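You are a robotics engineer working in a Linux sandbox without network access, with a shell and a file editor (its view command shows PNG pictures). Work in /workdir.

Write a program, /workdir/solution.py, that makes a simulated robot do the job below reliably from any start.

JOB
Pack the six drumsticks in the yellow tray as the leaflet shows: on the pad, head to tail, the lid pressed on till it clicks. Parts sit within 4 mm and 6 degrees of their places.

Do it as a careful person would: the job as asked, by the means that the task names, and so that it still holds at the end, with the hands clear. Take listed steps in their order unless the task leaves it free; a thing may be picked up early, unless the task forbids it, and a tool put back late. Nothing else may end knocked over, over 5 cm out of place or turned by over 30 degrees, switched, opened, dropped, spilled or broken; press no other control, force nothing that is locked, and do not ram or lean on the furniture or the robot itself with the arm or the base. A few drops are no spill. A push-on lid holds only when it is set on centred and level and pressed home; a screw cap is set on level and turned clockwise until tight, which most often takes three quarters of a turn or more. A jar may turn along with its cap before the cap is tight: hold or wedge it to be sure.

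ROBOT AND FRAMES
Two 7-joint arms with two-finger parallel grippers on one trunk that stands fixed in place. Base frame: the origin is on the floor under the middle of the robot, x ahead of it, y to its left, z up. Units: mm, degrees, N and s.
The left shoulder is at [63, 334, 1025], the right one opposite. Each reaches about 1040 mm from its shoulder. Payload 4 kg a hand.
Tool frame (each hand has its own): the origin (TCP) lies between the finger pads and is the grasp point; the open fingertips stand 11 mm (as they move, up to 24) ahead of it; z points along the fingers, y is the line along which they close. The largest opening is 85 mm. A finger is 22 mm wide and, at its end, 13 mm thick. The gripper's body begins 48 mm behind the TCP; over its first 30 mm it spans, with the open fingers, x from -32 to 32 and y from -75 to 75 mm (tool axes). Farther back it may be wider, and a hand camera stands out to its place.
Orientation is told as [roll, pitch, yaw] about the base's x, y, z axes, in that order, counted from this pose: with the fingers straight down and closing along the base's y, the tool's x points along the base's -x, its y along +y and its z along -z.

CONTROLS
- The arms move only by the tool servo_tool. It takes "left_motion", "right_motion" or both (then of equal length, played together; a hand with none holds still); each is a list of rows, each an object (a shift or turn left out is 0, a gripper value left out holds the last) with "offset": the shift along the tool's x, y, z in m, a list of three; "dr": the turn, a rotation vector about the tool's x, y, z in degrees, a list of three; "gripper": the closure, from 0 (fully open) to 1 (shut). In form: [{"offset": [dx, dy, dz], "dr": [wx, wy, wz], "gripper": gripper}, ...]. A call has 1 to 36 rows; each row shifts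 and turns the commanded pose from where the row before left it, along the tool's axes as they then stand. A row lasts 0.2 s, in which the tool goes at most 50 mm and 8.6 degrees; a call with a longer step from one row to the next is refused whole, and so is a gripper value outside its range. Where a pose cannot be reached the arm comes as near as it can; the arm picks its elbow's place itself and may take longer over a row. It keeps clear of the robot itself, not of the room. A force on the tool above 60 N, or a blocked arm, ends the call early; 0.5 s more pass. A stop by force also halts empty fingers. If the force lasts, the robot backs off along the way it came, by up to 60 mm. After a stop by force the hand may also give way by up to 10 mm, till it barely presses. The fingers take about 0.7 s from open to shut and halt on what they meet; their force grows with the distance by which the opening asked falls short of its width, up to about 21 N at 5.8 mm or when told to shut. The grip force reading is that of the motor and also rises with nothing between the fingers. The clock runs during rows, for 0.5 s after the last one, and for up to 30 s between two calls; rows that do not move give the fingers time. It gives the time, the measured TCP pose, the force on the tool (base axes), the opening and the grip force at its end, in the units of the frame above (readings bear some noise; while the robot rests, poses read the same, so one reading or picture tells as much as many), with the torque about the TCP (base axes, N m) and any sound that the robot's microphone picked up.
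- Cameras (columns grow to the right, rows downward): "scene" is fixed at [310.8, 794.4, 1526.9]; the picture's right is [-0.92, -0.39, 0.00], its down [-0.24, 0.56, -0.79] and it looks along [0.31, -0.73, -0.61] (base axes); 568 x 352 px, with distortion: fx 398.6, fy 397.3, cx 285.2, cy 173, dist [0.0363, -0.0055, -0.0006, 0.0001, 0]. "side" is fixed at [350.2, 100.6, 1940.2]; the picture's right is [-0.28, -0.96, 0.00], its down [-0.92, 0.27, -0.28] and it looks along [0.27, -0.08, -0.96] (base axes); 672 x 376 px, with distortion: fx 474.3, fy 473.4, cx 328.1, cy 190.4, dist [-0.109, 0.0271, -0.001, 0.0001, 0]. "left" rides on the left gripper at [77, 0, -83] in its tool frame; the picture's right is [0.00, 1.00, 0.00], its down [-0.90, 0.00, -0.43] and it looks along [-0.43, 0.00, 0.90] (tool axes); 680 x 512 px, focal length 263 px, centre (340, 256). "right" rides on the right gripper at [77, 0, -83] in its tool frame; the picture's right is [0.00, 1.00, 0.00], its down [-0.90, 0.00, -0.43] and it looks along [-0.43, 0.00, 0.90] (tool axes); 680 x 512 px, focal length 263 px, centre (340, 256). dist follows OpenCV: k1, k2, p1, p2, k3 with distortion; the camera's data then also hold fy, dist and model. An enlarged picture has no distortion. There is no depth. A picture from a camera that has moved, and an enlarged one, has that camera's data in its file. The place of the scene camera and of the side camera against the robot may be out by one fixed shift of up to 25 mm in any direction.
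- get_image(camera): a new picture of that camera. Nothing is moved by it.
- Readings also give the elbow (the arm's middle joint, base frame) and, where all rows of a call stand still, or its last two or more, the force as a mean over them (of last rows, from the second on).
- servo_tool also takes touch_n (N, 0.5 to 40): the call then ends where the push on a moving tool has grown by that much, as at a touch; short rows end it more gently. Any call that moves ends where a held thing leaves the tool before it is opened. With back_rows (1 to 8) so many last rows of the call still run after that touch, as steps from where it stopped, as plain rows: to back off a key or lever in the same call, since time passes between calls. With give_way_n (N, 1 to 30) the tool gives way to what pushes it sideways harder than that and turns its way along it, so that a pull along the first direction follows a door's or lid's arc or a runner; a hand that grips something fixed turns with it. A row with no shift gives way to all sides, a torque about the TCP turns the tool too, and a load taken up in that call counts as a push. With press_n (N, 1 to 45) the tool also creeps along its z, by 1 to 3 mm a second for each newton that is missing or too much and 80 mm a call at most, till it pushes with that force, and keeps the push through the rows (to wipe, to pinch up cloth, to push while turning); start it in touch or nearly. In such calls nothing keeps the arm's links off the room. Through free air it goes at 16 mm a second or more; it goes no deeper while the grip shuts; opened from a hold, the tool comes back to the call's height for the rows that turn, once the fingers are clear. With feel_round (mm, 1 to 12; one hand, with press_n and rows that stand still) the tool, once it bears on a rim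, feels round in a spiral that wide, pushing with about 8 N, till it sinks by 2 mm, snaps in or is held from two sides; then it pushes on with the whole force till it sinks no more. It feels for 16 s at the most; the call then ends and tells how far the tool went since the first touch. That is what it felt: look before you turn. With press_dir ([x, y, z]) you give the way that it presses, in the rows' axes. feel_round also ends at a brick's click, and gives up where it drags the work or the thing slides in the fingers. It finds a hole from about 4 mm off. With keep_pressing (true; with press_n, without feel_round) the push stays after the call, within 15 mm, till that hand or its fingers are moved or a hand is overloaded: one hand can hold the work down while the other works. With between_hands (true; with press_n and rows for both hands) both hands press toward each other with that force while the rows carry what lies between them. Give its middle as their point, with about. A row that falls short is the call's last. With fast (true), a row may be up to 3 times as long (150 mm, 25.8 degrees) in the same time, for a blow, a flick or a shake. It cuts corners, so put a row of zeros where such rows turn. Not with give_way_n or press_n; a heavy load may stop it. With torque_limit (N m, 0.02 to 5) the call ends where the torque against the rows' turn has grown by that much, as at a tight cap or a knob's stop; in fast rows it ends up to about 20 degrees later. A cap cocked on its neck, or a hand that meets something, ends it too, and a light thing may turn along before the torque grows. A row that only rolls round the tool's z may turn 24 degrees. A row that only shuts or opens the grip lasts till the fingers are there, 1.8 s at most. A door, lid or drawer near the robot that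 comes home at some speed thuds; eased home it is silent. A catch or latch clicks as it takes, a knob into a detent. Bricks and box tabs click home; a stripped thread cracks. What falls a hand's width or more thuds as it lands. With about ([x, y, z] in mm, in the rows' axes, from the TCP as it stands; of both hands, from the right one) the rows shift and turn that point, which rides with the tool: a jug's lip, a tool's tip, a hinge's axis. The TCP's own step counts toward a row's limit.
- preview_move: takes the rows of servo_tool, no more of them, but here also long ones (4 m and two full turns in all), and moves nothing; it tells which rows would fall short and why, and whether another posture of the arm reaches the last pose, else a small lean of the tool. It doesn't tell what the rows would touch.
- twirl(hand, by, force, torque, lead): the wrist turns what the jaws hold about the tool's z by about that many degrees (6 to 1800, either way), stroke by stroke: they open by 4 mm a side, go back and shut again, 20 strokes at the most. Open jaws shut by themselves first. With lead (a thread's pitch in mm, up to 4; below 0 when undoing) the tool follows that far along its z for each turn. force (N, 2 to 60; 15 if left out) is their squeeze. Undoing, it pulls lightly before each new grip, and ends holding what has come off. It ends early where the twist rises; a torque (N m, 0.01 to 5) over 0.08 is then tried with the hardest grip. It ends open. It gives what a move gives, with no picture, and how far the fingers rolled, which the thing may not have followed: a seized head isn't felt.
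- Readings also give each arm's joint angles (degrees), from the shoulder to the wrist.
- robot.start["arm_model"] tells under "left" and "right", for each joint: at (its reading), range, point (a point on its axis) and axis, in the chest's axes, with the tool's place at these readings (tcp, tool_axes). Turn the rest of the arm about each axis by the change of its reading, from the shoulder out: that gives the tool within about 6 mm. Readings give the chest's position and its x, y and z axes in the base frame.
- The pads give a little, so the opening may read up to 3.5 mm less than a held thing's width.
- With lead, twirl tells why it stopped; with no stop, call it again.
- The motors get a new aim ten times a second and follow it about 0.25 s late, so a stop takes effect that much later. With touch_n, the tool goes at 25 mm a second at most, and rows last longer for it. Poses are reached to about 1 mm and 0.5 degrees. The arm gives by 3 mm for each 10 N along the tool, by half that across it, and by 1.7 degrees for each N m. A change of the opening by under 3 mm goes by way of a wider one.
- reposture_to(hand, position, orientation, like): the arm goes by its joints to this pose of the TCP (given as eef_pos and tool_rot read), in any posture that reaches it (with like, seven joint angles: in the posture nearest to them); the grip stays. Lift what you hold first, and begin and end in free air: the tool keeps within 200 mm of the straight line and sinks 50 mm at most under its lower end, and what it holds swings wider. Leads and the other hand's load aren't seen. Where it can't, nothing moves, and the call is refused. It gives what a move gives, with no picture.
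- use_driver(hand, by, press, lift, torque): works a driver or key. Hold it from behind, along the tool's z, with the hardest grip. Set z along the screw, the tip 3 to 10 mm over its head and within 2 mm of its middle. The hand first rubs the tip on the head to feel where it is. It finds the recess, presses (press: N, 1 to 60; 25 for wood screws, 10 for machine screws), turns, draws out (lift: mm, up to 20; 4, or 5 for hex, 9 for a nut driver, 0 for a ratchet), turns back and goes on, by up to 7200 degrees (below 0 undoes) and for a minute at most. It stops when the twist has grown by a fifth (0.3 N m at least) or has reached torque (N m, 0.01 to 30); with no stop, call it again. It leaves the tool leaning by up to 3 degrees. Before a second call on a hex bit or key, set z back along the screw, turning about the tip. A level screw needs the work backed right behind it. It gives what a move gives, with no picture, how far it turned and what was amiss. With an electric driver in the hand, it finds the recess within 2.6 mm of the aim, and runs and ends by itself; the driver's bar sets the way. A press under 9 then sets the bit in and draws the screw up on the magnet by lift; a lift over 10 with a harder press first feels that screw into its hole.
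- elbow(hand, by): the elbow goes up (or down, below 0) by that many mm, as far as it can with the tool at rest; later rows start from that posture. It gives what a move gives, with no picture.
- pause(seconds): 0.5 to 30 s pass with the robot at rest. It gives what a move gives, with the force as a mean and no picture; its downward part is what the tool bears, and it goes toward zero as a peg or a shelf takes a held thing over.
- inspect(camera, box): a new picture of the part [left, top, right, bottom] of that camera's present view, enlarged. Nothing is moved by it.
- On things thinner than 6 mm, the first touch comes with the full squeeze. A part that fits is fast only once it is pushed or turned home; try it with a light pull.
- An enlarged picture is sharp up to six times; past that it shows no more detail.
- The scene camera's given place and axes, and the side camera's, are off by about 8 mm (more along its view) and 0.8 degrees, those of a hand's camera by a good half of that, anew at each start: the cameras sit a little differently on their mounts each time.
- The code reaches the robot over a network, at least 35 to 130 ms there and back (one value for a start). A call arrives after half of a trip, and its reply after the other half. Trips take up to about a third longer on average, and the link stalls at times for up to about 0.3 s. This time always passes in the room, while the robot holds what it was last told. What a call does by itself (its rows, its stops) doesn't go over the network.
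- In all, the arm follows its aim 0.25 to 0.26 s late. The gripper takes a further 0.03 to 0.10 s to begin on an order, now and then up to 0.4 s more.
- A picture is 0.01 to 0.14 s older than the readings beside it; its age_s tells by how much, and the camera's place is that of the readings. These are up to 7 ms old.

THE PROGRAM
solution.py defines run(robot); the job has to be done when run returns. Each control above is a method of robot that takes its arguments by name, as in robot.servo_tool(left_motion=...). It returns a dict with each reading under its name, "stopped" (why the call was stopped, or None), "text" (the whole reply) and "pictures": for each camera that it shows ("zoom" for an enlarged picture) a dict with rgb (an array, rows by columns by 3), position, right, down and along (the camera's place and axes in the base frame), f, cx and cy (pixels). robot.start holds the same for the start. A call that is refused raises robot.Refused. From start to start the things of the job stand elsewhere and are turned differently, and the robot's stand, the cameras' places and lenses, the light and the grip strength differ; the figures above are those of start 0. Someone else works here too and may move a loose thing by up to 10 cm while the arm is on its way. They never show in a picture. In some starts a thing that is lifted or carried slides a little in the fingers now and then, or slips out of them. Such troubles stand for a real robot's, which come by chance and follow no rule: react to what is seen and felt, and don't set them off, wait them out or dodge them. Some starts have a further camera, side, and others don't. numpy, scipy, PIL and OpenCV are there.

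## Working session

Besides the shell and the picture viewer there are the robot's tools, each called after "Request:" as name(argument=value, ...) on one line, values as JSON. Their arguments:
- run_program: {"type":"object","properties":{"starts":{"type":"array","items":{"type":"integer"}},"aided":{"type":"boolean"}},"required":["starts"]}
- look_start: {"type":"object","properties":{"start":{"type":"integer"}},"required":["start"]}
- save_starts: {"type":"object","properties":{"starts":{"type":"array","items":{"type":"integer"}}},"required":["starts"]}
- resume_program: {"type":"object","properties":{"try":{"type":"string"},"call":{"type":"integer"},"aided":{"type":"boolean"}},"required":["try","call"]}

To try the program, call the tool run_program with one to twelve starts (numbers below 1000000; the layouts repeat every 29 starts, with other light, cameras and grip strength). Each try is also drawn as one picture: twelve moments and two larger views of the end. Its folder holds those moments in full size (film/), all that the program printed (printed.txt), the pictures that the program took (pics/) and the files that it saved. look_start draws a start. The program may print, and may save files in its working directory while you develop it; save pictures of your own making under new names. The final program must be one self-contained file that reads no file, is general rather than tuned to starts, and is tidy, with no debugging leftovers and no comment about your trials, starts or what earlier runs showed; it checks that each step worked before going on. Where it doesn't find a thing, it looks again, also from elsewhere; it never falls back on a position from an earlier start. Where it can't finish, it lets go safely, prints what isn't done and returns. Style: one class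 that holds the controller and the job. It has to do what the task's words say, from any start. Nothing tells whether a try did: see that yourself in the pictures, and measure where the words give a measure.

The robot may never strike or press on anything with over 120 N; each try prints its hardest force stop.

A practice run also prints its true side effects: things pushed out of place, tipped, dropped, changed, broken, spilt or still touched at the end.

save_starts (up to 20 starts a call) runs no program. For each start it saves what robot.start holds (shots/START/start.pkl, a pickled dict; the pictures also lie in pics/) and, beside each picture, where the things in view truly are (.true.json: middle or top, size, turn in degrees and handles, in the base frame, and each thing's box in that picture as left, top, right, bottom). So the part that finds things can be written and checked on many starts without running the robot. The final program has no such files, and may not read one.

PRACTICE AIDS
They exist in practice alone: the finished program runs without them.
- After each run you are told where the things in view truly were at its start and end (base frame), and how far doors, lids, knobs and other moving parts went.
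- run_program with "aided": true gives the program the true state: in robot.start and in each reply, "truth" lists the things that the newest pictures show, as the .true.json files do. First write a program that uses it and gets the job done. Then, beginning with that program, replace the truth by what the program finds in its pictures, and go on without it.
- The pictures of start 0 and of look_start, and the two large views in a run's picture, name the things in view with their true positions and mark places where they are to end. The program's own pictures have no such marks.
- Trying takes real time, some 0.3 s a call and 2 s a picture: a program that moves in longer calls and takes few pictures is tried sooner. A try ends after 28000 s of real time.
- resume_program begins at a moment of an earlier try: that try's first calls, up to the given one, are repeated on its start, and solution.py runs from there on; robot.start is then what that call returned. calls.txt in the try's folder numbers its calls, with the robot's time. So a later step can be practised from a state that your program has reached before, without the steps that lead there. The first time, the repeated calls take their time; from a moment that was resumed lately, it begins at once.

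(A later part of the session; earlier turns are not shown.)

View /workdir/view/a.png

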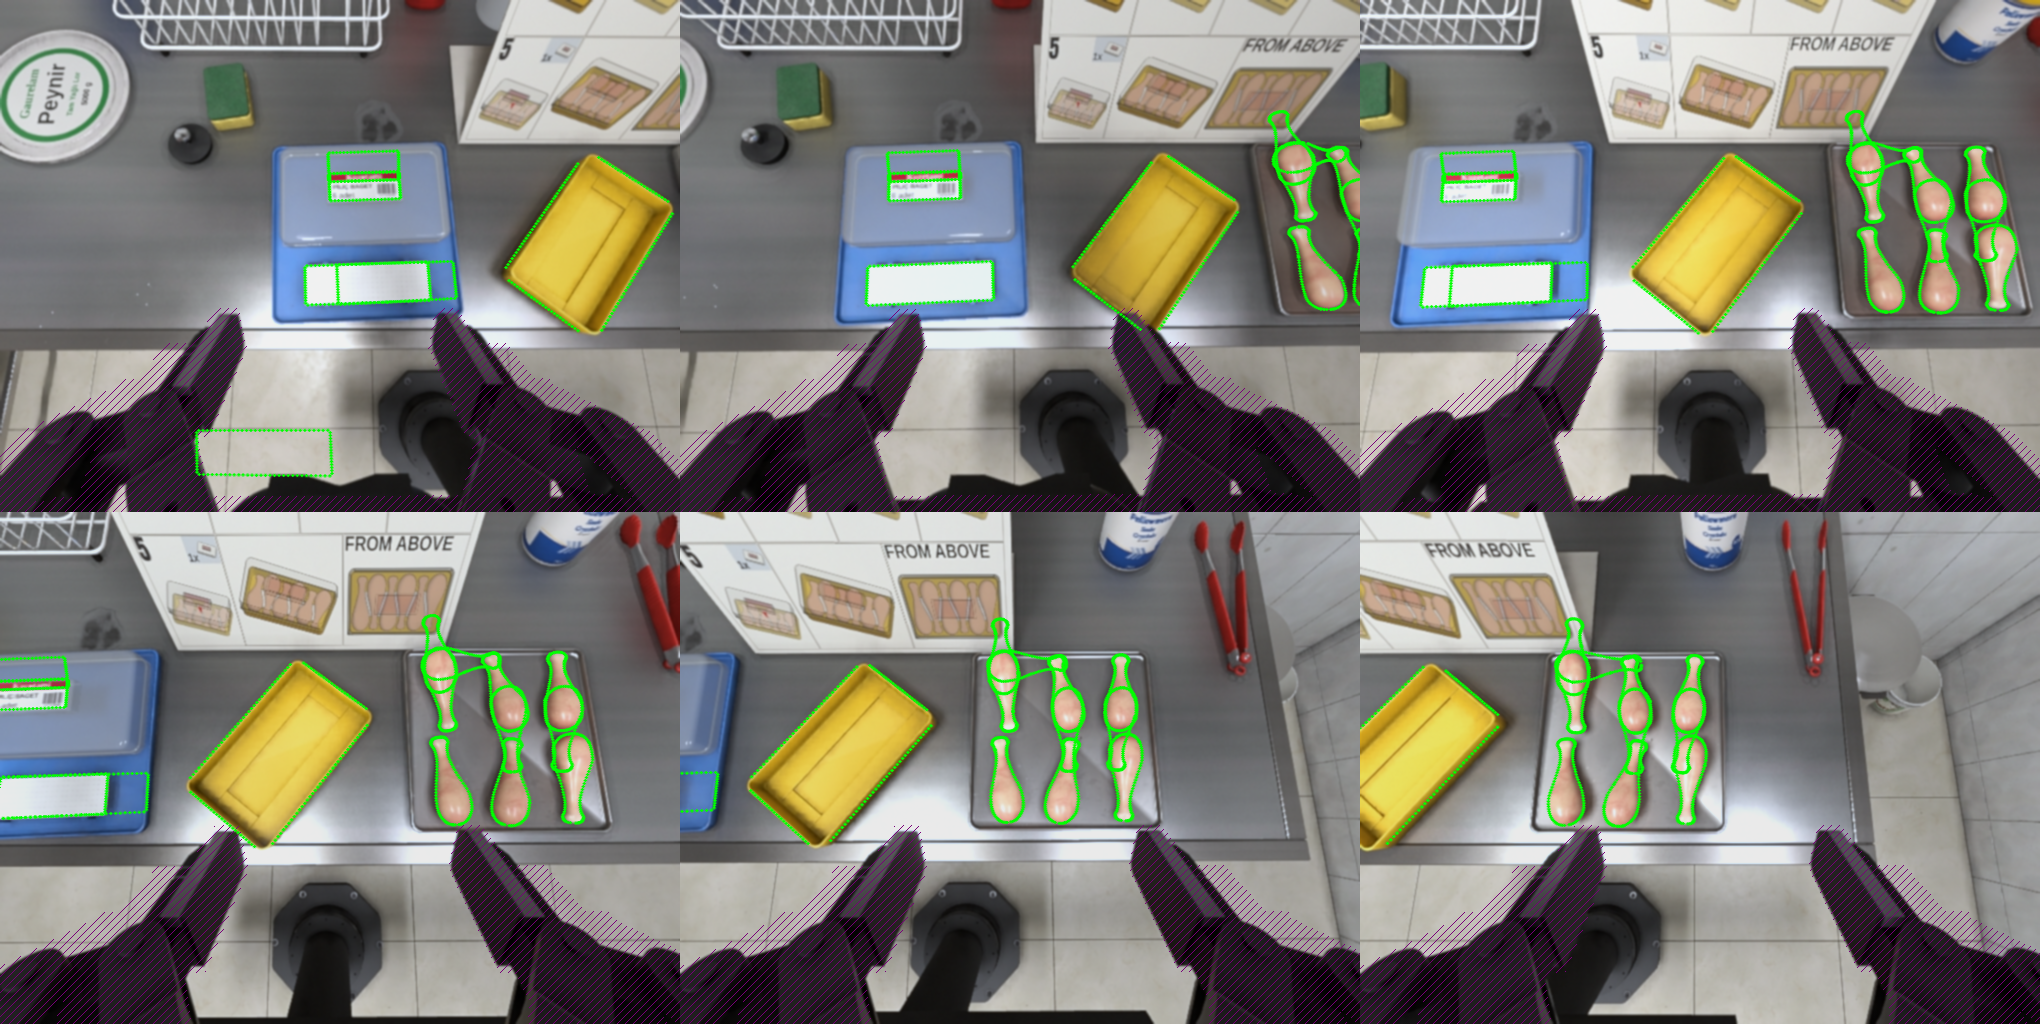

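```bash
cd /workdir && wc -l dev/sol.py dev/wrap.py && sed -n 1,420p dev/sol.py
```

```text
 1012 dev/sol.py
   95 dev/wrap.py
 1107 total
"""Packs six drumsticks head to tail on the pad in the yellow tray and presses the lid on.

All seeing is done with the two hand cameras: a thing is spotted by its colour in a top view and
then measured by fitting its outline to the edges in the picture. Lengths are in mm and angles in
degrees. A pose is a 4 x 4 matrix, in the base frame unless said otherwise. A thing's own frame
has its origin under its middle, z up and x along its length (a drumstick's towards its knob).
"""
from itertools import product
from types import SimpleNamespace as Record

import cv2
import numpy as np
from numpy.linalg import inv, norm
from scipy import ndimage
from scipy.interpolate import PchipInterpolator
from scipy.optimize import least_squares, linear_sum_assignment
from scipy.spatial.transform import Rotation


# ---------------------------------------------------------------------------------- geometry

def turn(vector):
    return Rotation.from_rotvec(np.array(vector, float), degrees=True).as_matrix()


def frame(position=(0, 0, 0), rotation=np.eye(3)):
    pose = np.zeros(np.broadcast_shapes(np.shape(position)[:-1], rotation.shape[:-2]) + (4, 4))
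    pose[..., :3, :3], pose[..., :3, 3], pose[..., 3, 3] = rotation, position, 1
    return pose


def flat(x, y, z, yaw):
    return frame((x, y, z), turn((0, 0, yaw)))


def nudge(step):
    """The pose given by a shift and a rotation vector."""
    return frame(step[:3], turn(step[3:]))


def gap(start, end):
    """The shift and rotation vector from one pose to another, in the axes of the first."""
    step = inv(start) @ end
    return np.r_[step[:3, 3], Rotation.from_matrix(step[:3, :3]).as_rotvec(degrees=True)]


def near(first, second, distance, angle=180):
    step = gap(first, second)
    return norm(step[:3]) <= distance and norm(step[3:]) <= angle


def raised(pose, height):
    return frame((0, 0, height)) @ pose


def moved(pose, points):
    return points @ np.swapaxes(pose[..., :3, :3], -1, -2) + pose[..., None, :3, 3]


def unit(vectors):
    return vectors / np.maximum(norm(vectors, axis=-1, keepdims=True), 1e-9)


def box(xs, ys, zs):
    return np.array(list(product(xs, ys, zs)), float)


def wrap(angle):
    return (angle + 180) % 360 - 180


def heading(vector):
    return np.degrees(np.arctan2(vector[..., 1], vector[..., 0]))


def pointing(yaw, lean):
    """Tool axes: fingers down, turned by yaw, then leant by a level rotation vector."""
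    return turn(np.asarray(lean) @ np.eye(3)[:2]) @ turn(np.multiply.outer(yaw, UP)) @ DOWN


def yaw_and_lean(pose):
    lean = unit(np.cross(-UP, pose[:3, 2])) * np.degrees(np.arccos(np.clip(-pose[2, 2], -1, 1)))
    return heading((turn(-lean) @ pose[:3, :3] @ DOWN)[:, 0]), lean[:2]


def fingertip(opening):
    """How far the fingertips stand ahead of the TCP."""
    return np.sqrt(57.1 ** 2 - (opening / 2 - 5) ** 2) - 32


def drumstick_skin():
    """Points and normals of a drumstick's surface, as a grid of rings along its length."""
    x, half_width, half_height, middle_y, middle_z = np.array([
        (-62.5, 0, 0, 0, 17.4), (-61.5, 7.2, 6.8, 0, 17.4), (-59, 12.2, 10.8, 0, 17.4),
        (-55, 16.1, 14.4, -0.2, 17.5), (-49, 19.9, 16.8, -0.5, 17.5), (-42, 22.3, 17.5, -0.8, 17.8),
        (-34, 22.9, 17.5, -0.8, 18.2), (-25, 22.4, 17.7, -0.8, 18.4), (-15, 20.4, 16.1, -0.8, 17.1),
        (-5, 17.2, 14.1, -0.4, 15.4), (5, 14.1, 11.8, 0, 13.9), (15, 11.5, 9.9, 0, 12.6),
        (25, 9.2, 8.4, 0, 11.4), (35, 8, 7.6, 0, 10.7), (43, 8.5, 7.8, 0, 10.3),
        (49, 10, 8.4, 0, 9.9), (54, 12.1, 9.7, 0, 9.6), (58, 11.1, 8.6, 0, 9.3),
        (61, 8.6, 6.4, 0, 9.1), (62.5, 0, 0, 0, 9)]).T
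    along, around = np.linspace(0, np.pi, 49)[1:-1, None], np.linspace(0, 2 * np.pi, 25)
    a, b, y, z = (PchipInterpolator(np.arccos(x / x[0]), values)(along)
                  for values in (half_width, half_height, middle_y, middle_z))
    cos, sin = np.cos(around), np.sin(around)
    points = np.dstack([x[0] * np.cos(along) + 0 * cos, y + a * cos, z + b * sin])
    ring = np.dstack([0 * a * cos, -a * sin, b * cos])
    return points, unit(np.cross(ring, np.gradient(points, axis=0)))


# --------------------------------------------------------------------------------- the robot

UP = np.array([0, 0, 1.0])
DOWN = np.diag([-1.0, 1.0, -1.0])
SIDES = {'left': 1, 'right': -1}
SHOULDER = np.array([60, 330, 1025.0])
UPPER_ARM, FOREARM, WRIST = 420.8, 314.3, 309.5
EASY_JOINTS = [0, 15, 0, 80, 0, 90, 0]
CAMERA = frame((77, 0, -83), turn((0, -25.47, 0)) @ turn((0, 0, 90)))
HAND_HULL = np.vstack([box((98,), (-22, 22), (-70, -105)), box((60,), (-22, 22), (-60,)),
                       box((-32, 32), (-75, 75), (-48,)), box((-45, 80), (-48, 48), (-170,))])

# -------------------------------------------------------------------------------- the things

TRAY = (241.7, 143.7, 30)
TRAY_FLOOR = 7
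PAD = (180, 56, 3)
LID = (250, 152, 47.5)
LABEL = (100, 40)
STRIPE = 11.7
SHANK_HEIGHT = 19
SKIN, SKIN_NORMALS = drumstick_skin()

# Each part's bounding box, the point where the fingers hold it, its width there, how far the
# fingertips go past that point, the opening they come with, the leans that the grasp allows, and
# the distance and angle from its place beyond which the part is set again.
PARTS = {
    'pad': Record(size=PAD, hold=(0, 0, 1.5), width=56, bite=3.5, opening=72,
                  pitches=range(-35, 36, 5), rolls=(0,), tolerance=(2.9, 2.2)),
    'drumstick': Record(size=(125, 46, 36), hold=(-31, 0, 17.5), width=45.5, bite=4, opening=62,
                        pitches=range(-35, 36, 5), rolls=range(-15, 16, 5), tolerance=(2.9, 4.5)),
    'lid': Record(size=LID, hold=(0, 0, 42), width=46, bite=5, opening=66,
                  pitches=range(-20, 21, 5), rolls=range(-6, 7, 2), tolerance=(3.9, 3)),
}

# The leaflet's steps, each with its place in the tray's frame: the pad, three drumsticks one
# way, three the other way between them, and the lid.
STEPS = [Record(kind='pad', place=flat(0, 0, 4, 0)),
         *(Record(kind='drumstick', place=flat(36.6 * (slot - 2.5), -2 * way, TRAY_FLOOR, 90 * way))
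           for slot, way in ((0, 1), (2, 1), (4, 1), (1, -1), (3, -1), (5, -1))),
         Record(kind='lid', place=flat(0, 0, 24, 0))]

COUNTER_HEIGHTS = np.arange(750, 930, 25)   # the heights at which the tray is sought at first
LIFT = 60                # parts are carried this far over their places
CLOSE = 12               # the height of the last aim before a part goes in

# Weights of a picture's channels (yellow, white, red, warm, bright) that fall off at an edge.
YELLOW_EDGE, WHITE_EDGE, RED_EDGE = np.eye(5)[:3]
SKIN_EDGE = np.array([0, 0.6, 1.5, 1.5, 0.5])
TRACE_STEP = 0.25
OUTLINE_TRUST = {'tray': 0.5, 'pad': 3, 'drumstick': 0.3, 'lid': 5}

# How far a pose may be from its guess: along the thing's x, y, z and about them.
ROUGH = np.array([8, 8, 8, 3, 4, 7])
LYING = np.array([5, 5, 3, 1.5, 2, 4])
HELD = np.array([4, 3, 4, 2, 5, 3])
STANDING = np.array([3, 3, 1, 0.1, 0.1, 1.5])


class Packer:
    """The controller and the job."""

    def __init__(self, robot):
        self.robot, self.state = robot, robot.start
        self.random = np.random.default_rng(0)
        self.mount = {hand: np.eye(4) for hand in SIDES}     # each camera's error on its mount
        self.shift = {hand: np.zeros(3) for hand in SIDES}   # makes both cameras agree
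        self.bias = {hand: np.zeros(3) for hand in SIDES}    # from the reading to the camera's tool
        self.balance = {}
        self.parked = set()
        self.load = None
        self.clicked = False
        self.counter = self.tray = self.leaflet = None
        self.loose = {kind: [] for kind in PARTS}
        self.packed = set()
        self.begun = 0
        self.surveys = 0

    # ------------------------------------------------------------------------------ moving

    def call(self, control, **arguments):
        self.state = getattr(self.robot, control)(**arguments)
        self.clicked |= any(word in str(self.state.get('heard')) for word in ('snap', 'click'))
        return self.state

    def reading(self, hand):
        angles = Rotation.from_euler('xyz', self.state[f'{hand}_tool_rot'], degrees=True)
        return frame(self.state[f'{hand}_eef_pos'], angles.as_matrix() @ DOWN)

    def tool(self, hand):
        return frame(self.shift[hand] + self.bias[hand]) @ self.reading(hand)

    def opening(self, hand):
        return self.state[f'{hand}_gripper_width']

    def roll(self, hand):
        return -SIDES[hand] * self.state[f'{hand}_joint angles'][6]

    def grip(self, hand, opening):
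        closure = float(np.clip((85.3 - opening) / 84.7, 0, 1))
        self.call('servo_tool', **{f'{hand}_motion': [{'gripper': closure}]})

    @staticmethod
    def posture(hand, poses):
        """With the elbow up: the wrist's distance and bearing, its bend and its roll."""
        fingers = poses[..., :3, 2]
        reach = poses[..., :3, 3] - WRIST * fingers - SHOULDER * (1, SIDES[hand], 1)
        span, along = norm(reach, axis=-1, keepdims=True), unit(reach)
        cos = np.clip((span ** 2 + FOREARM ** 2 - UPPER_ARM ** 2) / (2 * span * FOREARM), -1, 1)
        forearm = cos * along - np.sqrt(1 - cos ** 2) * unit(UP - along[..., 2:] * along)
        hinge = np.einsum('...i,...ij->...j', np.cross(forearm, fingers), poses[..., :3, :3])
        return Record(span=span[..., 0], bearing=heading(reach),
                      bend=np.degrees(np.arccos((forearm * fingers).sum(-1))),
                      roll=np.degrees(np.arctan2(hinge[..., 0], -hinge[..., 1])))

    def strain(self, hand, poses):
        """0 for easy poses, 1 at the arm's limits and more beyond them."""
        arm = self.posture(hand, poses)
        return np.max([0 * arm.span, (arm.span - 695) / 32, (arm.bend - 100) / 13,
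                       (45 - arm.bend) / 10, (np.abs(arm.roll) - 140) / 28], axis=0)

    def room(self, poses, points=HAND_HULL):
        """How far these points of the tool keep from the leaflet."""
        if self.leaflet is None:
            return np.full(poses.shape[:-2], np.inf)
        return moved(inv(self.leaflet) @ poses, points)[..., 2].min(-1)

    def effort(self, hand, poses):
        """What it costs to go to these poses; infinite where the hand can't or mustn't."""
        strain, room = self.strain(hand, poses), self.room(poses)
        free = (room > 8) & (moved(poses, HAND_HULL)[..., 2].min(-1) > self.counter + 50)
        return np.where(free & (strain < 1), 12 * strain ** 2 + np.maximum(25 - room, 0), np.inf)

    @staticmethod
    def shares(distance, angle, stride):
        """The progress after each row of a move that starts and ends gently."""
        count = int(np.ceil(max(distance / stride, angle / 7.5, 1e-3)))
        steps = np.ones(count) if count < 3 else np.r_[0.5, np.ones(count - 1), 0.5]
        return np.cumsum(steps) / steps.sum()

    def route(self, hand, start, roll, goal, loaded):
        """Poses along a way to the goal that suits the wrist and keeps off the leaflet."""
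        (yaw, lean), (end_yaw, end_lean) = yaw_and_lean(start), yaw_and_lean(goal)
        first, last = self.posture(hand, start), self.posture(hand, goal)
        swing = last.bearing - first.bearing + last.roll - roll
        swing += wrap(end_yaw - yaw - swing)
        shift = goal[:3, 3] - start[:3, 3]
        angle = abs(swing) + norm(end_lean - lean)
        hull = HAND_HULL
        if loaded:
            x, y, z = PARTS[loaded.kind].size
            corners = box((-x / 2, x / 2), (-y / 2, y / 2), (0, z))
            hull = np.vstack([hull, moved(loaded.held, corners)])
        ways = []
        for back, up in ((0, 0), (25, 10), (50, 20), (80, 35), (120, 50), (160, 70)):
            share = self.shares(norm(shift) + 2.5 * back, angle, 30 if loaded else 40)
            bow = np.outer(np.sin(np.pi * share), (-back, 0, up))
            if loaded:
                slant = gap(start, frame(rotation=turn(-swing * UP)) @ goal)[3:]
                axes = turn(np.outer(share * swing, UP)) @ start[:3, :3] @ turn(np.outer(share, slant))
            else:
                axes = pointing(yaw + share * swing, lean + np.outer(share, end_lean - lean))
            poses = frame(start[:3, 3] + np.outer(share, shift) + bow, axes)
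            room, strain = self.room(poses, hull), self.strain(hand, poses)
            spare = min(25, self.room(start, hull) - 2, room[-1] - 2)
            ways.append((max(spare - room.min(), 0) + 20 * max(strain.max() - 1, 0) + back / 200, poses))
        return min(ways, key=lambda way: way[0])[1]

    @staticmethod
    def rows(start, poses):
        steps = (gap(a, b) for a, b in zip([start, *poses], poses))
        return [{'offset': (step[:3] / 1000).tolist(), 'dr': step[3:].tolist()} for step in steps]

    def follow(self, hand, poses, **limits):
        """Goes through the poses; False if something stopped the arm."""
        self.parked.discard(hand)
        rows = self.rows(self.tool(hand), poses)
        for first in range(0, len(rows), 36):
            if self.call('servo_tool', **{f'{hand}_motion': rows[first:first + 36]}, **limits)['stopped']:
                return False
        return True

    def glide(self, hand, goal, stride=15, **limits):
        """A short, straight move."""
        start = self.tool(hand)
        step = gap(start, goal)
        shares = self.shares(norm(step[:3]), 2 * norm(step[3:]), stride)
        return self.follow(hand, [start @ nudge(share * step) for share in shares], **limits)

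    def settle(self, hand, goal, touch=5):
        """Goes to the goal gently and exactly; False if the hand meets something."""
        for _ in range(4):
            if near(self.tool(hand), goal, 0.7, 0.4):
                break
            if not self.glide(hand, goal, stride=5, touch_n=touch):
                return False
        return True

    def rise(self, hand, height=LIFT):
        return self.glide(hand, raised(self.tool(hand), height))

    def travel(self, hand, goal):
        """A long move through free air; tells whether the hand got there."""
        done = self.follow(hand, self.route(hand, self.tool(hand), self.roll(hand), goal, self.load))
        return done and near(self.tool(hand), goal, 10, 4)

    def park(self, hand):
        """Takes the hand out of the way and eases the arm's posture."""
        if hand in self.parked:
            return
        position = np.array([400, 400 * SIDES[hand], 1120.0])
        home = frame(position, pointing(180, (0, 0)))
        self.travel(hand, home)
        joints = self.state[f'{hand}_joint angles']
        if joints[1] < 0 or abs(joints[4]) > 25 or not near(self.tool(hand), home, 15, 5):
            try:
                self.call('reposture_to', hand=hand, position=position.tolist(),
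                          orientation=[0, 0, 180], like=EASY_JOINTS)
            except self.robot.Refused:
                pass
        self.parked.add(hand)

    @staticmethod
    def other(hand):
        return 'left' if hand == 'right' else 'right'

    def make_way(self, hand):
        self.park(self.other(hand))

    # ------------------------------------------------------------------------------ seeing

    def look(self, hand):
        """A picture of the hand's camera, with its colours balanced and the gripper masked."""
        shot = self.robot.get_image(camera=hand)['pictures'][hand]
        axes = Rotation.from_matrix(np.array([shot['right'], shot['down'], shot['along']]).T)
        rgb = cv2.GaussianBlur(shot['rgb'].astype(np.float32), (0, 0), 0.8)
        if hand not in self.balance:
            top, low = rgb.max(2), rgb.min(2)
            grey = rgb[(low > 50) & (top < 240) & (low > 0.7 * top)]
            self.balance[hand] = np.median(grey.mean(1, keepdims=True) / grey, axis=0)
        rgb = np.minimum(rgb * self.balance[hand], 255 * self.balance[hand].min())
        r, g, b = rgb.transpose(2, 0, 1)
        yellow = np.minimum(r, g) - b
        picture = Record(hand=hand, given=frame(shot['position'], axes.as_matrix()), rgb=rgb,
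                         f=shot['f'], centre=np.array([shot['cx'], shot['cy']]) - 0.5,
                         channels=np.dstack([yellow, rgb.min(2), r - g, r - b, r, yellow / (r + 20)]),
                         clear=np.ones(r.shape, np.float32))
        self.bias[hand] = (picture.given @ inv(CAMERA) - self.reading(hand))[:3, 3]
        half, tip = self.opening(hand) / 2, fingertip(self.opening(hand))
        pieces = (box((-11, 10), (half, half + 8), (tip, tip - 38)),
                  box((-12, 12), (half + 5, half + 16), (tip - 22, tip - 45)),
                  np.vstack([box((12,), (half + 8, half + 20), (tip - 38,)),
                             box((-7, 9), (half + 38,), (tip - 50, tip - 62))]),
                  np.vstack([box((19,), (half - 2, half + 14), (tip - 42,)), box((19,), (6, 36), (-80,))]),
                  box((13,), (half / 2 + 28, 110), (-54, -80)),
                  box((32,), (0, 40), (-61, -85)))
        for piece, side in product(pieces, (1, -1)):
            self.cover(picture, moved(self.tool(hand), piece * (1, side, 1)))
        return picture

    def camera(self, picture):
        return frame(self.shift[picture.hand]) @ picture.given @ self.mount[picture.hand]

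    def project(self, picture, points):
        """Pixels of points; those behind the camera land far outside the picture."""
        local = moved(inv(self.camera(picture)), points)
        pixels = picture.f * local[..., :2] / np.maximum(local[..., 2:], 1) + picture.centre
        return np.where(local[..., 2:] > 1, pixels.clip(-9000, 9000), -9000).astype(np.float32)

    def cover(self, picture, points):
        """Masks the part of a picture that a body with these corners hides."""
        hull = cv2.convexHull(self.project(picture, points).round().astype(np.int32))
        cv2.fillConvexPoly(picture.clear, hull, 0)
        cv2.polylines(picture.clear, [hull], True, 0, 3)

    @staticmethod
    def outline(kind, eye):
        """A thing's outline as seen from a point in its frame: points, normals and edge colours."""
        if kind == 'drumstick':
            facing = (SKIN_NORMALS * (SKIN - eye)).sum(-1)
            both = np.dstack([SKIN, SKIN_NORMALS])
            found = []
            for a, b in ((np.s_[:-1], np.s_[1:]), (np.s_[:, :-1], np.s_[:, 1:])):
                turns = facing[a] * facing[b] < 0
                share = facing[a][turns] / (facing[a][turns] - facing[b][turns])
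                found.append(both[a][turns] + share[:, None] * (both[b][turns] - both[a][turns]))
            found = np.vstack(found)
            return found[:, :3], unit(found[:, 3:]), np.tile(SKIN_EDGE, (len(found), 1))
        if kind == 'lid':
            x, y = np.divide(LABEL, 2)
            top, line, corner = LID[2], y - STRIPE, 2
            edges = [((-x, line), (-x, -y), WHITE_EDGE), ((-x, -y), (x, -y), WHITE_EDGE),
                     ((x, -y), (x, line), WHITE_EDGE), ((x, line), (x, y), RED_EDGE),
                     ((x, y), (-x, y), RED_EDGE), ((-x, y), (-x, line), RED_EDGE),
                     ((-x, line), (x, line), RED_EDGE)]
        else:
            size, colour, corner = (TRAY, YELLOW_EDGE, 14) if kind == 'tray' else (PAD, WHITE_EDGE, 3)
            x, y, top = np.divide(size, (2, 2, 1))
            corners = [(-x, -y), (x, -y), (x, y), (-x, y)]
            edges = [(corners[side - 1], corners[side], colour) for side in range(4)]
        points, normals, colours = [], [], []
        for start, end, colour in edges:
            start, end = np.r_[start, top], np.r_[end, top]
            length, along = norm(end - start), unit(end - start)
            if kind == 'tray' and (eye - start) @ np.cross(along, UP) > 0:
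                start[2] = top / 2
            stations = np.linspace(corner, length - corner, int(8 + length / 8))
            points.append(start + np.outer(stations, along))
            normals += [unit(np.cross(along, eye - start))] * len(stations)
            colours += [colour] * len(stations)
        return np.vstack(points), np.array(normals), np.array(colours)
```

```bash
cd /workdir && cat dev/wrap.py && cat dev/off.py && ls dev runs
```

```text
# ===== development wrapper =====
import pickle, time
np.set_printoptions(suppress=True, precision=1, linewidth=200)
def tpose(t): return flat(t['centre'][0], t['centre'][1], t['foot_top_z'][0], t['yaw'])
NAMES = {'tray': 'yellow meat tray', 'pad': 'white soaker pad', 'lid': 'clear pack lid', 'drumstick': 'chicken drumstick'}
class Spy:
    def __init__(s, r): s._r = r; s.last = None
    def __getattr__(s, n): return getattr(s._r, n)
    def get_image(s, **k): s.last = s._r.get_image(**k); return s.last
class Dev(Packer):
    def __init__(self, robot):
        super().__init__(Spy(robot)); self.meta = []; self.things = []; self.t0 = time.time()
    def log(self, *a): print('%5.0f' % self.state['time'], *a, flush=True)
    def look(self, hand):
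        p = super().look(hand); o = self.robot.last; s = o['pictures'][hand]
        p.n = len(self.meta); p.truth = o.get('truth')
        m = {k: v for k, v in s.items() if k != 'rgb'}
        m.update(png=cv2.imencode('.png', s['rgb'])[1], hand=hand, truth=p.truth, mount=self.mount[hand], tray=self.tray, counter=self.counter,
                 state={k: v for k, v in self.state.items() if k.startswith(hand) or k == 'time'}, caller=__import__('sys')._getframe(1).f_code.co_name,
                 load=None if self.load is None else dict(vars(self.load)))
        self.meta.append(m); return p
    def dump(self): pickle.dump(dict(meta=self.meta, shift=self.shift, mount=self.mount, leaflet=self.leaflet, counter=self.counter), open('meta.pkl', 'wb'))
    def travel(self, hand, goal):
        ok = super().travel(hand, goal)
        if not ok: self.log('TRAVEL failed', hand, goal[:3, 3], gap(self.tool(hand), goal), self.state[hand + '_joint angles'], (self.state['stopped'] or '')[:90])
        return ok
    def call(self, control, **k):
        o = super().call(control, **k)
        if control == 'reposture_to': self.log('reposture', k['hand'], o[k['hand'] + '_joint angles'])
        if o.get('heard'): self.log('HEARD', o['heard'])
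        return o
    def calibrate(self, hand):
        ok = super().calibrate(hand); self.log('calib', hand, ok, gap(np.eye(4), self.mount[hand]).round(2).tolist(), self.tray[:3, 3], round(heading(self.tray[:, 0]), 1)); return ok
    def find_leaflet(self, pictures):
        ok = super().find_leaflet(pictures); L = self.leaflet
        if not ok: self.log('no leaflet')
        else:
            n, p = L[:3, 2], L[:3, 3]
            self.log('leaflet foot x %.1f slope %.3f dy %.3f' % (p[0] - (n[2] * (840 - p[2])) / n[0], -n[2] / n[0], -n[1] / n[0]))
        return ok
    def take_stock(self, pictures):
        super().take_stock(pictures); self.log('stock', {k: len(v) for k, v in self.loose.items()})
    def true(self, kind, pose):
        c = [tpose(t) for t in (self.robot.last.get('truth') or []) if t['name'] == NAMES[kind]]
        if kind != 'drumstick': c += [T @ flat(0, 0, 0, 180) for T in c]
        return min(c, key=lambda T: norm(gap(T, pose))) if c else None
    def terr(self, kind, pose):
        T = self.true(kind, pose); return '' if T is None else 'true-err %s' % gap(T, pose)
    def choose(self, index):
        j = super().choose(index)
        if j is None: self.log('== step', index, 'NO JOB')
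        else:
            y, l = yaw_and_lean(j.grasp); self.log('== step', index, j.kind, j.hand, 'at', j.pose[:3, 3].round(), 'flip %d lean %s cost %.0f' % (round(y), l.round(), j.cost))
        return j
    def rehearse(self, job):
        ok = super().rehearse(job)
        if not ok: self.log('  rehearsal failed', job.hand, '%.0f' % job.cost)
        return ok
    def refit(self, kind, guess, pictures, spread):
        f = super().refit(kind, guess, pictures, spread); c = __import__('sys')._getframe(1).f_code.co_name
        if c != 'review': self.log('    #%d %s %s sup %.2f view %.2f moved %s %s' % (pictures[-1].n, c, kind, f.support, f.in_view, gap(guess, f.pose), self.terr(kind, f.pose)))
        else: self.seen.append('(%.2f %s)' % (f.support, gap(guess, f.pose)[[0, 1, 2, 4, 5]]))
        return f
    def review(self, hand):
        self.seen = []; super().review(hand); self.log('  review', sorted(self.packed), *self.seen)
        T = self.true('tray', self.tray)
        if T is not None: self.log('  truly', *[gap(T @ s.place, self.true(s.kind, T @ s.place))[[0, 1, 2, 5]] for s in STEPS[:self.begun] if self.true(s.kind, T @ s.place) is not None])
    def pick(self, job):
        ok = super().pick(job); self.log('  pick', ok, 'w', self.opening(job.hand), self.state[job.hand + '_grip_force']); return ok
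    def let_go(self, hand):
        self.log('  let go', gap(self.tray, self.tool(hand) @ self.load.held)[:3], 'J', self.state[hand + '_joint angles']); super().let_go(hand)
    def place(self, job):
        ok = super().place(job)
        if not ok: self.log('  PLACE failed')
        return ok
    def lower(self, job):
        ok = super().lower(job)
        if not ok: self.log('  LOWER failed')
        return ok
    def survey(self): self.log('SURVEY'); super().survey()
    def follow(self, hand, poses, **k):
        ok = super().follow(hand, poses, **k)
        if not ok: self.log('  STOP', self.state['stopped'][:75], self.tool(hand)[:3, 3] - poses[-1][:3, 3], self.state[hand + '_ft_force'])
        return ok
def run(robot):
    import io, contextlib, traceback
    d = Dev(robot); buf = io.StringIO()
    try:
        with contextlib.redirect_stdout(buf): d.run()
    except Exception: buf.write(traceback.format_exc())
    d.dump(); open('log.txt', 'w').write(buf.getvalue())
    L = buf.getvalue().split('\n')
    print('\n'.join([l[:150] for l in L if any(k in l for k in ('STOP', 'failed', 'SURVEY', 'False', 'HEARD', 'NO JOB'))][:14] + L[-2:-1]), 'real %.0f' % (time.time() - d.t0))
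exec(open('/workdir/dev/sol.py').read()); exec(open('/workdir/dev/wrap.py').read())
class Fake:
    start={}
    def get_image(s,camera): return {'pictures':{camera:s.shot}}
def old_picture(P,s):
    h=s['hand']; P.robot.shot=s; e=Rotation.from_matrix(s['tool'][:3,:3]@DOWN).as_euler('xyz',degrees=True)
    P.state={h+'_eef_pos':s['tool'][:3,3],h+'_tool_rot':e,h+'_gripper_width':s.get('width',85)}
    p=P.look(h); p.truth=s.get('truth'); return p
def picture(P,m):
    s=dict(m); s['rgb']=cv2.imdecode(m['png'],1); P.robot.shot=s; P.state=m['state']
    p=P.look(m['hand']); p.truth=m['truth']; return p
def load(run):
    D=pickle.load(open('/workdir/runs/%s/meta.pkl'%run,'rb')); P=Packer(Fake()); P.mount=D['mount']; P.shift=D.get('shift',P.shift); P.counter=D['counter']; P.leaflet=D['leaflet']
    for h in SIDES:
        for m in [m for m in D['meta'] if m['hand']==h][:1]: picture(P,m)
    return P,D['meta']
def draw(P,p,items,text=''):
    im=p.rgb[...,::-1].astype(np.uint8).copy(); im[(p.clear==0)&(np.indices(p.clear.shape).sum(0)%8==0)]=(120,0,120)
    for kind,pose,*c in items:
        pts=P.outline(kind,(inv(pose)@P.camera(p))[:3,3])[0]
        for u in P.project(p,moved(pose,pts)): cv2.circle(im,(int(round(u[0]*16)),int(round(u[1]*16))),16,c[0] if c else (0,255,0),-1,cv2.LINE_AA,4)
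    cv2.putText(im,text,(5,20),0,0.6,(0,0,255),2); return im
def sheet(ims,name='a',cols=3,sc=1):
    ims=list(ims)
    while len(ims)%cols: ims.append(ims[0]*0)
    im=np.vstack([np.hstack(ims[i:i+cols]) for i in range(0,len(ims),cols)])
    cv2.imwrite('/workdir/view/%s.png'%name,cv2.resize(im,None,fx=sc,fy=sc,interpolation=cv2.INTER_AREA))
dev:
aided.py
base.py
cal.py
cal0.pkl
leaf.py
mont.py
off.py
reachstat.py
shape.py
sol.py
t1.py
t2.py
t3.py
t4.py
t5.py
t6.py
t7.py
t8.py
truth.py
wrap.py

runs:
003_start0
004_start0
005_start0
006_start0
007_start0
008_start0
008_start4
009_start0
010_start0
011_start0
011_start2
011_start23
011_start9
```

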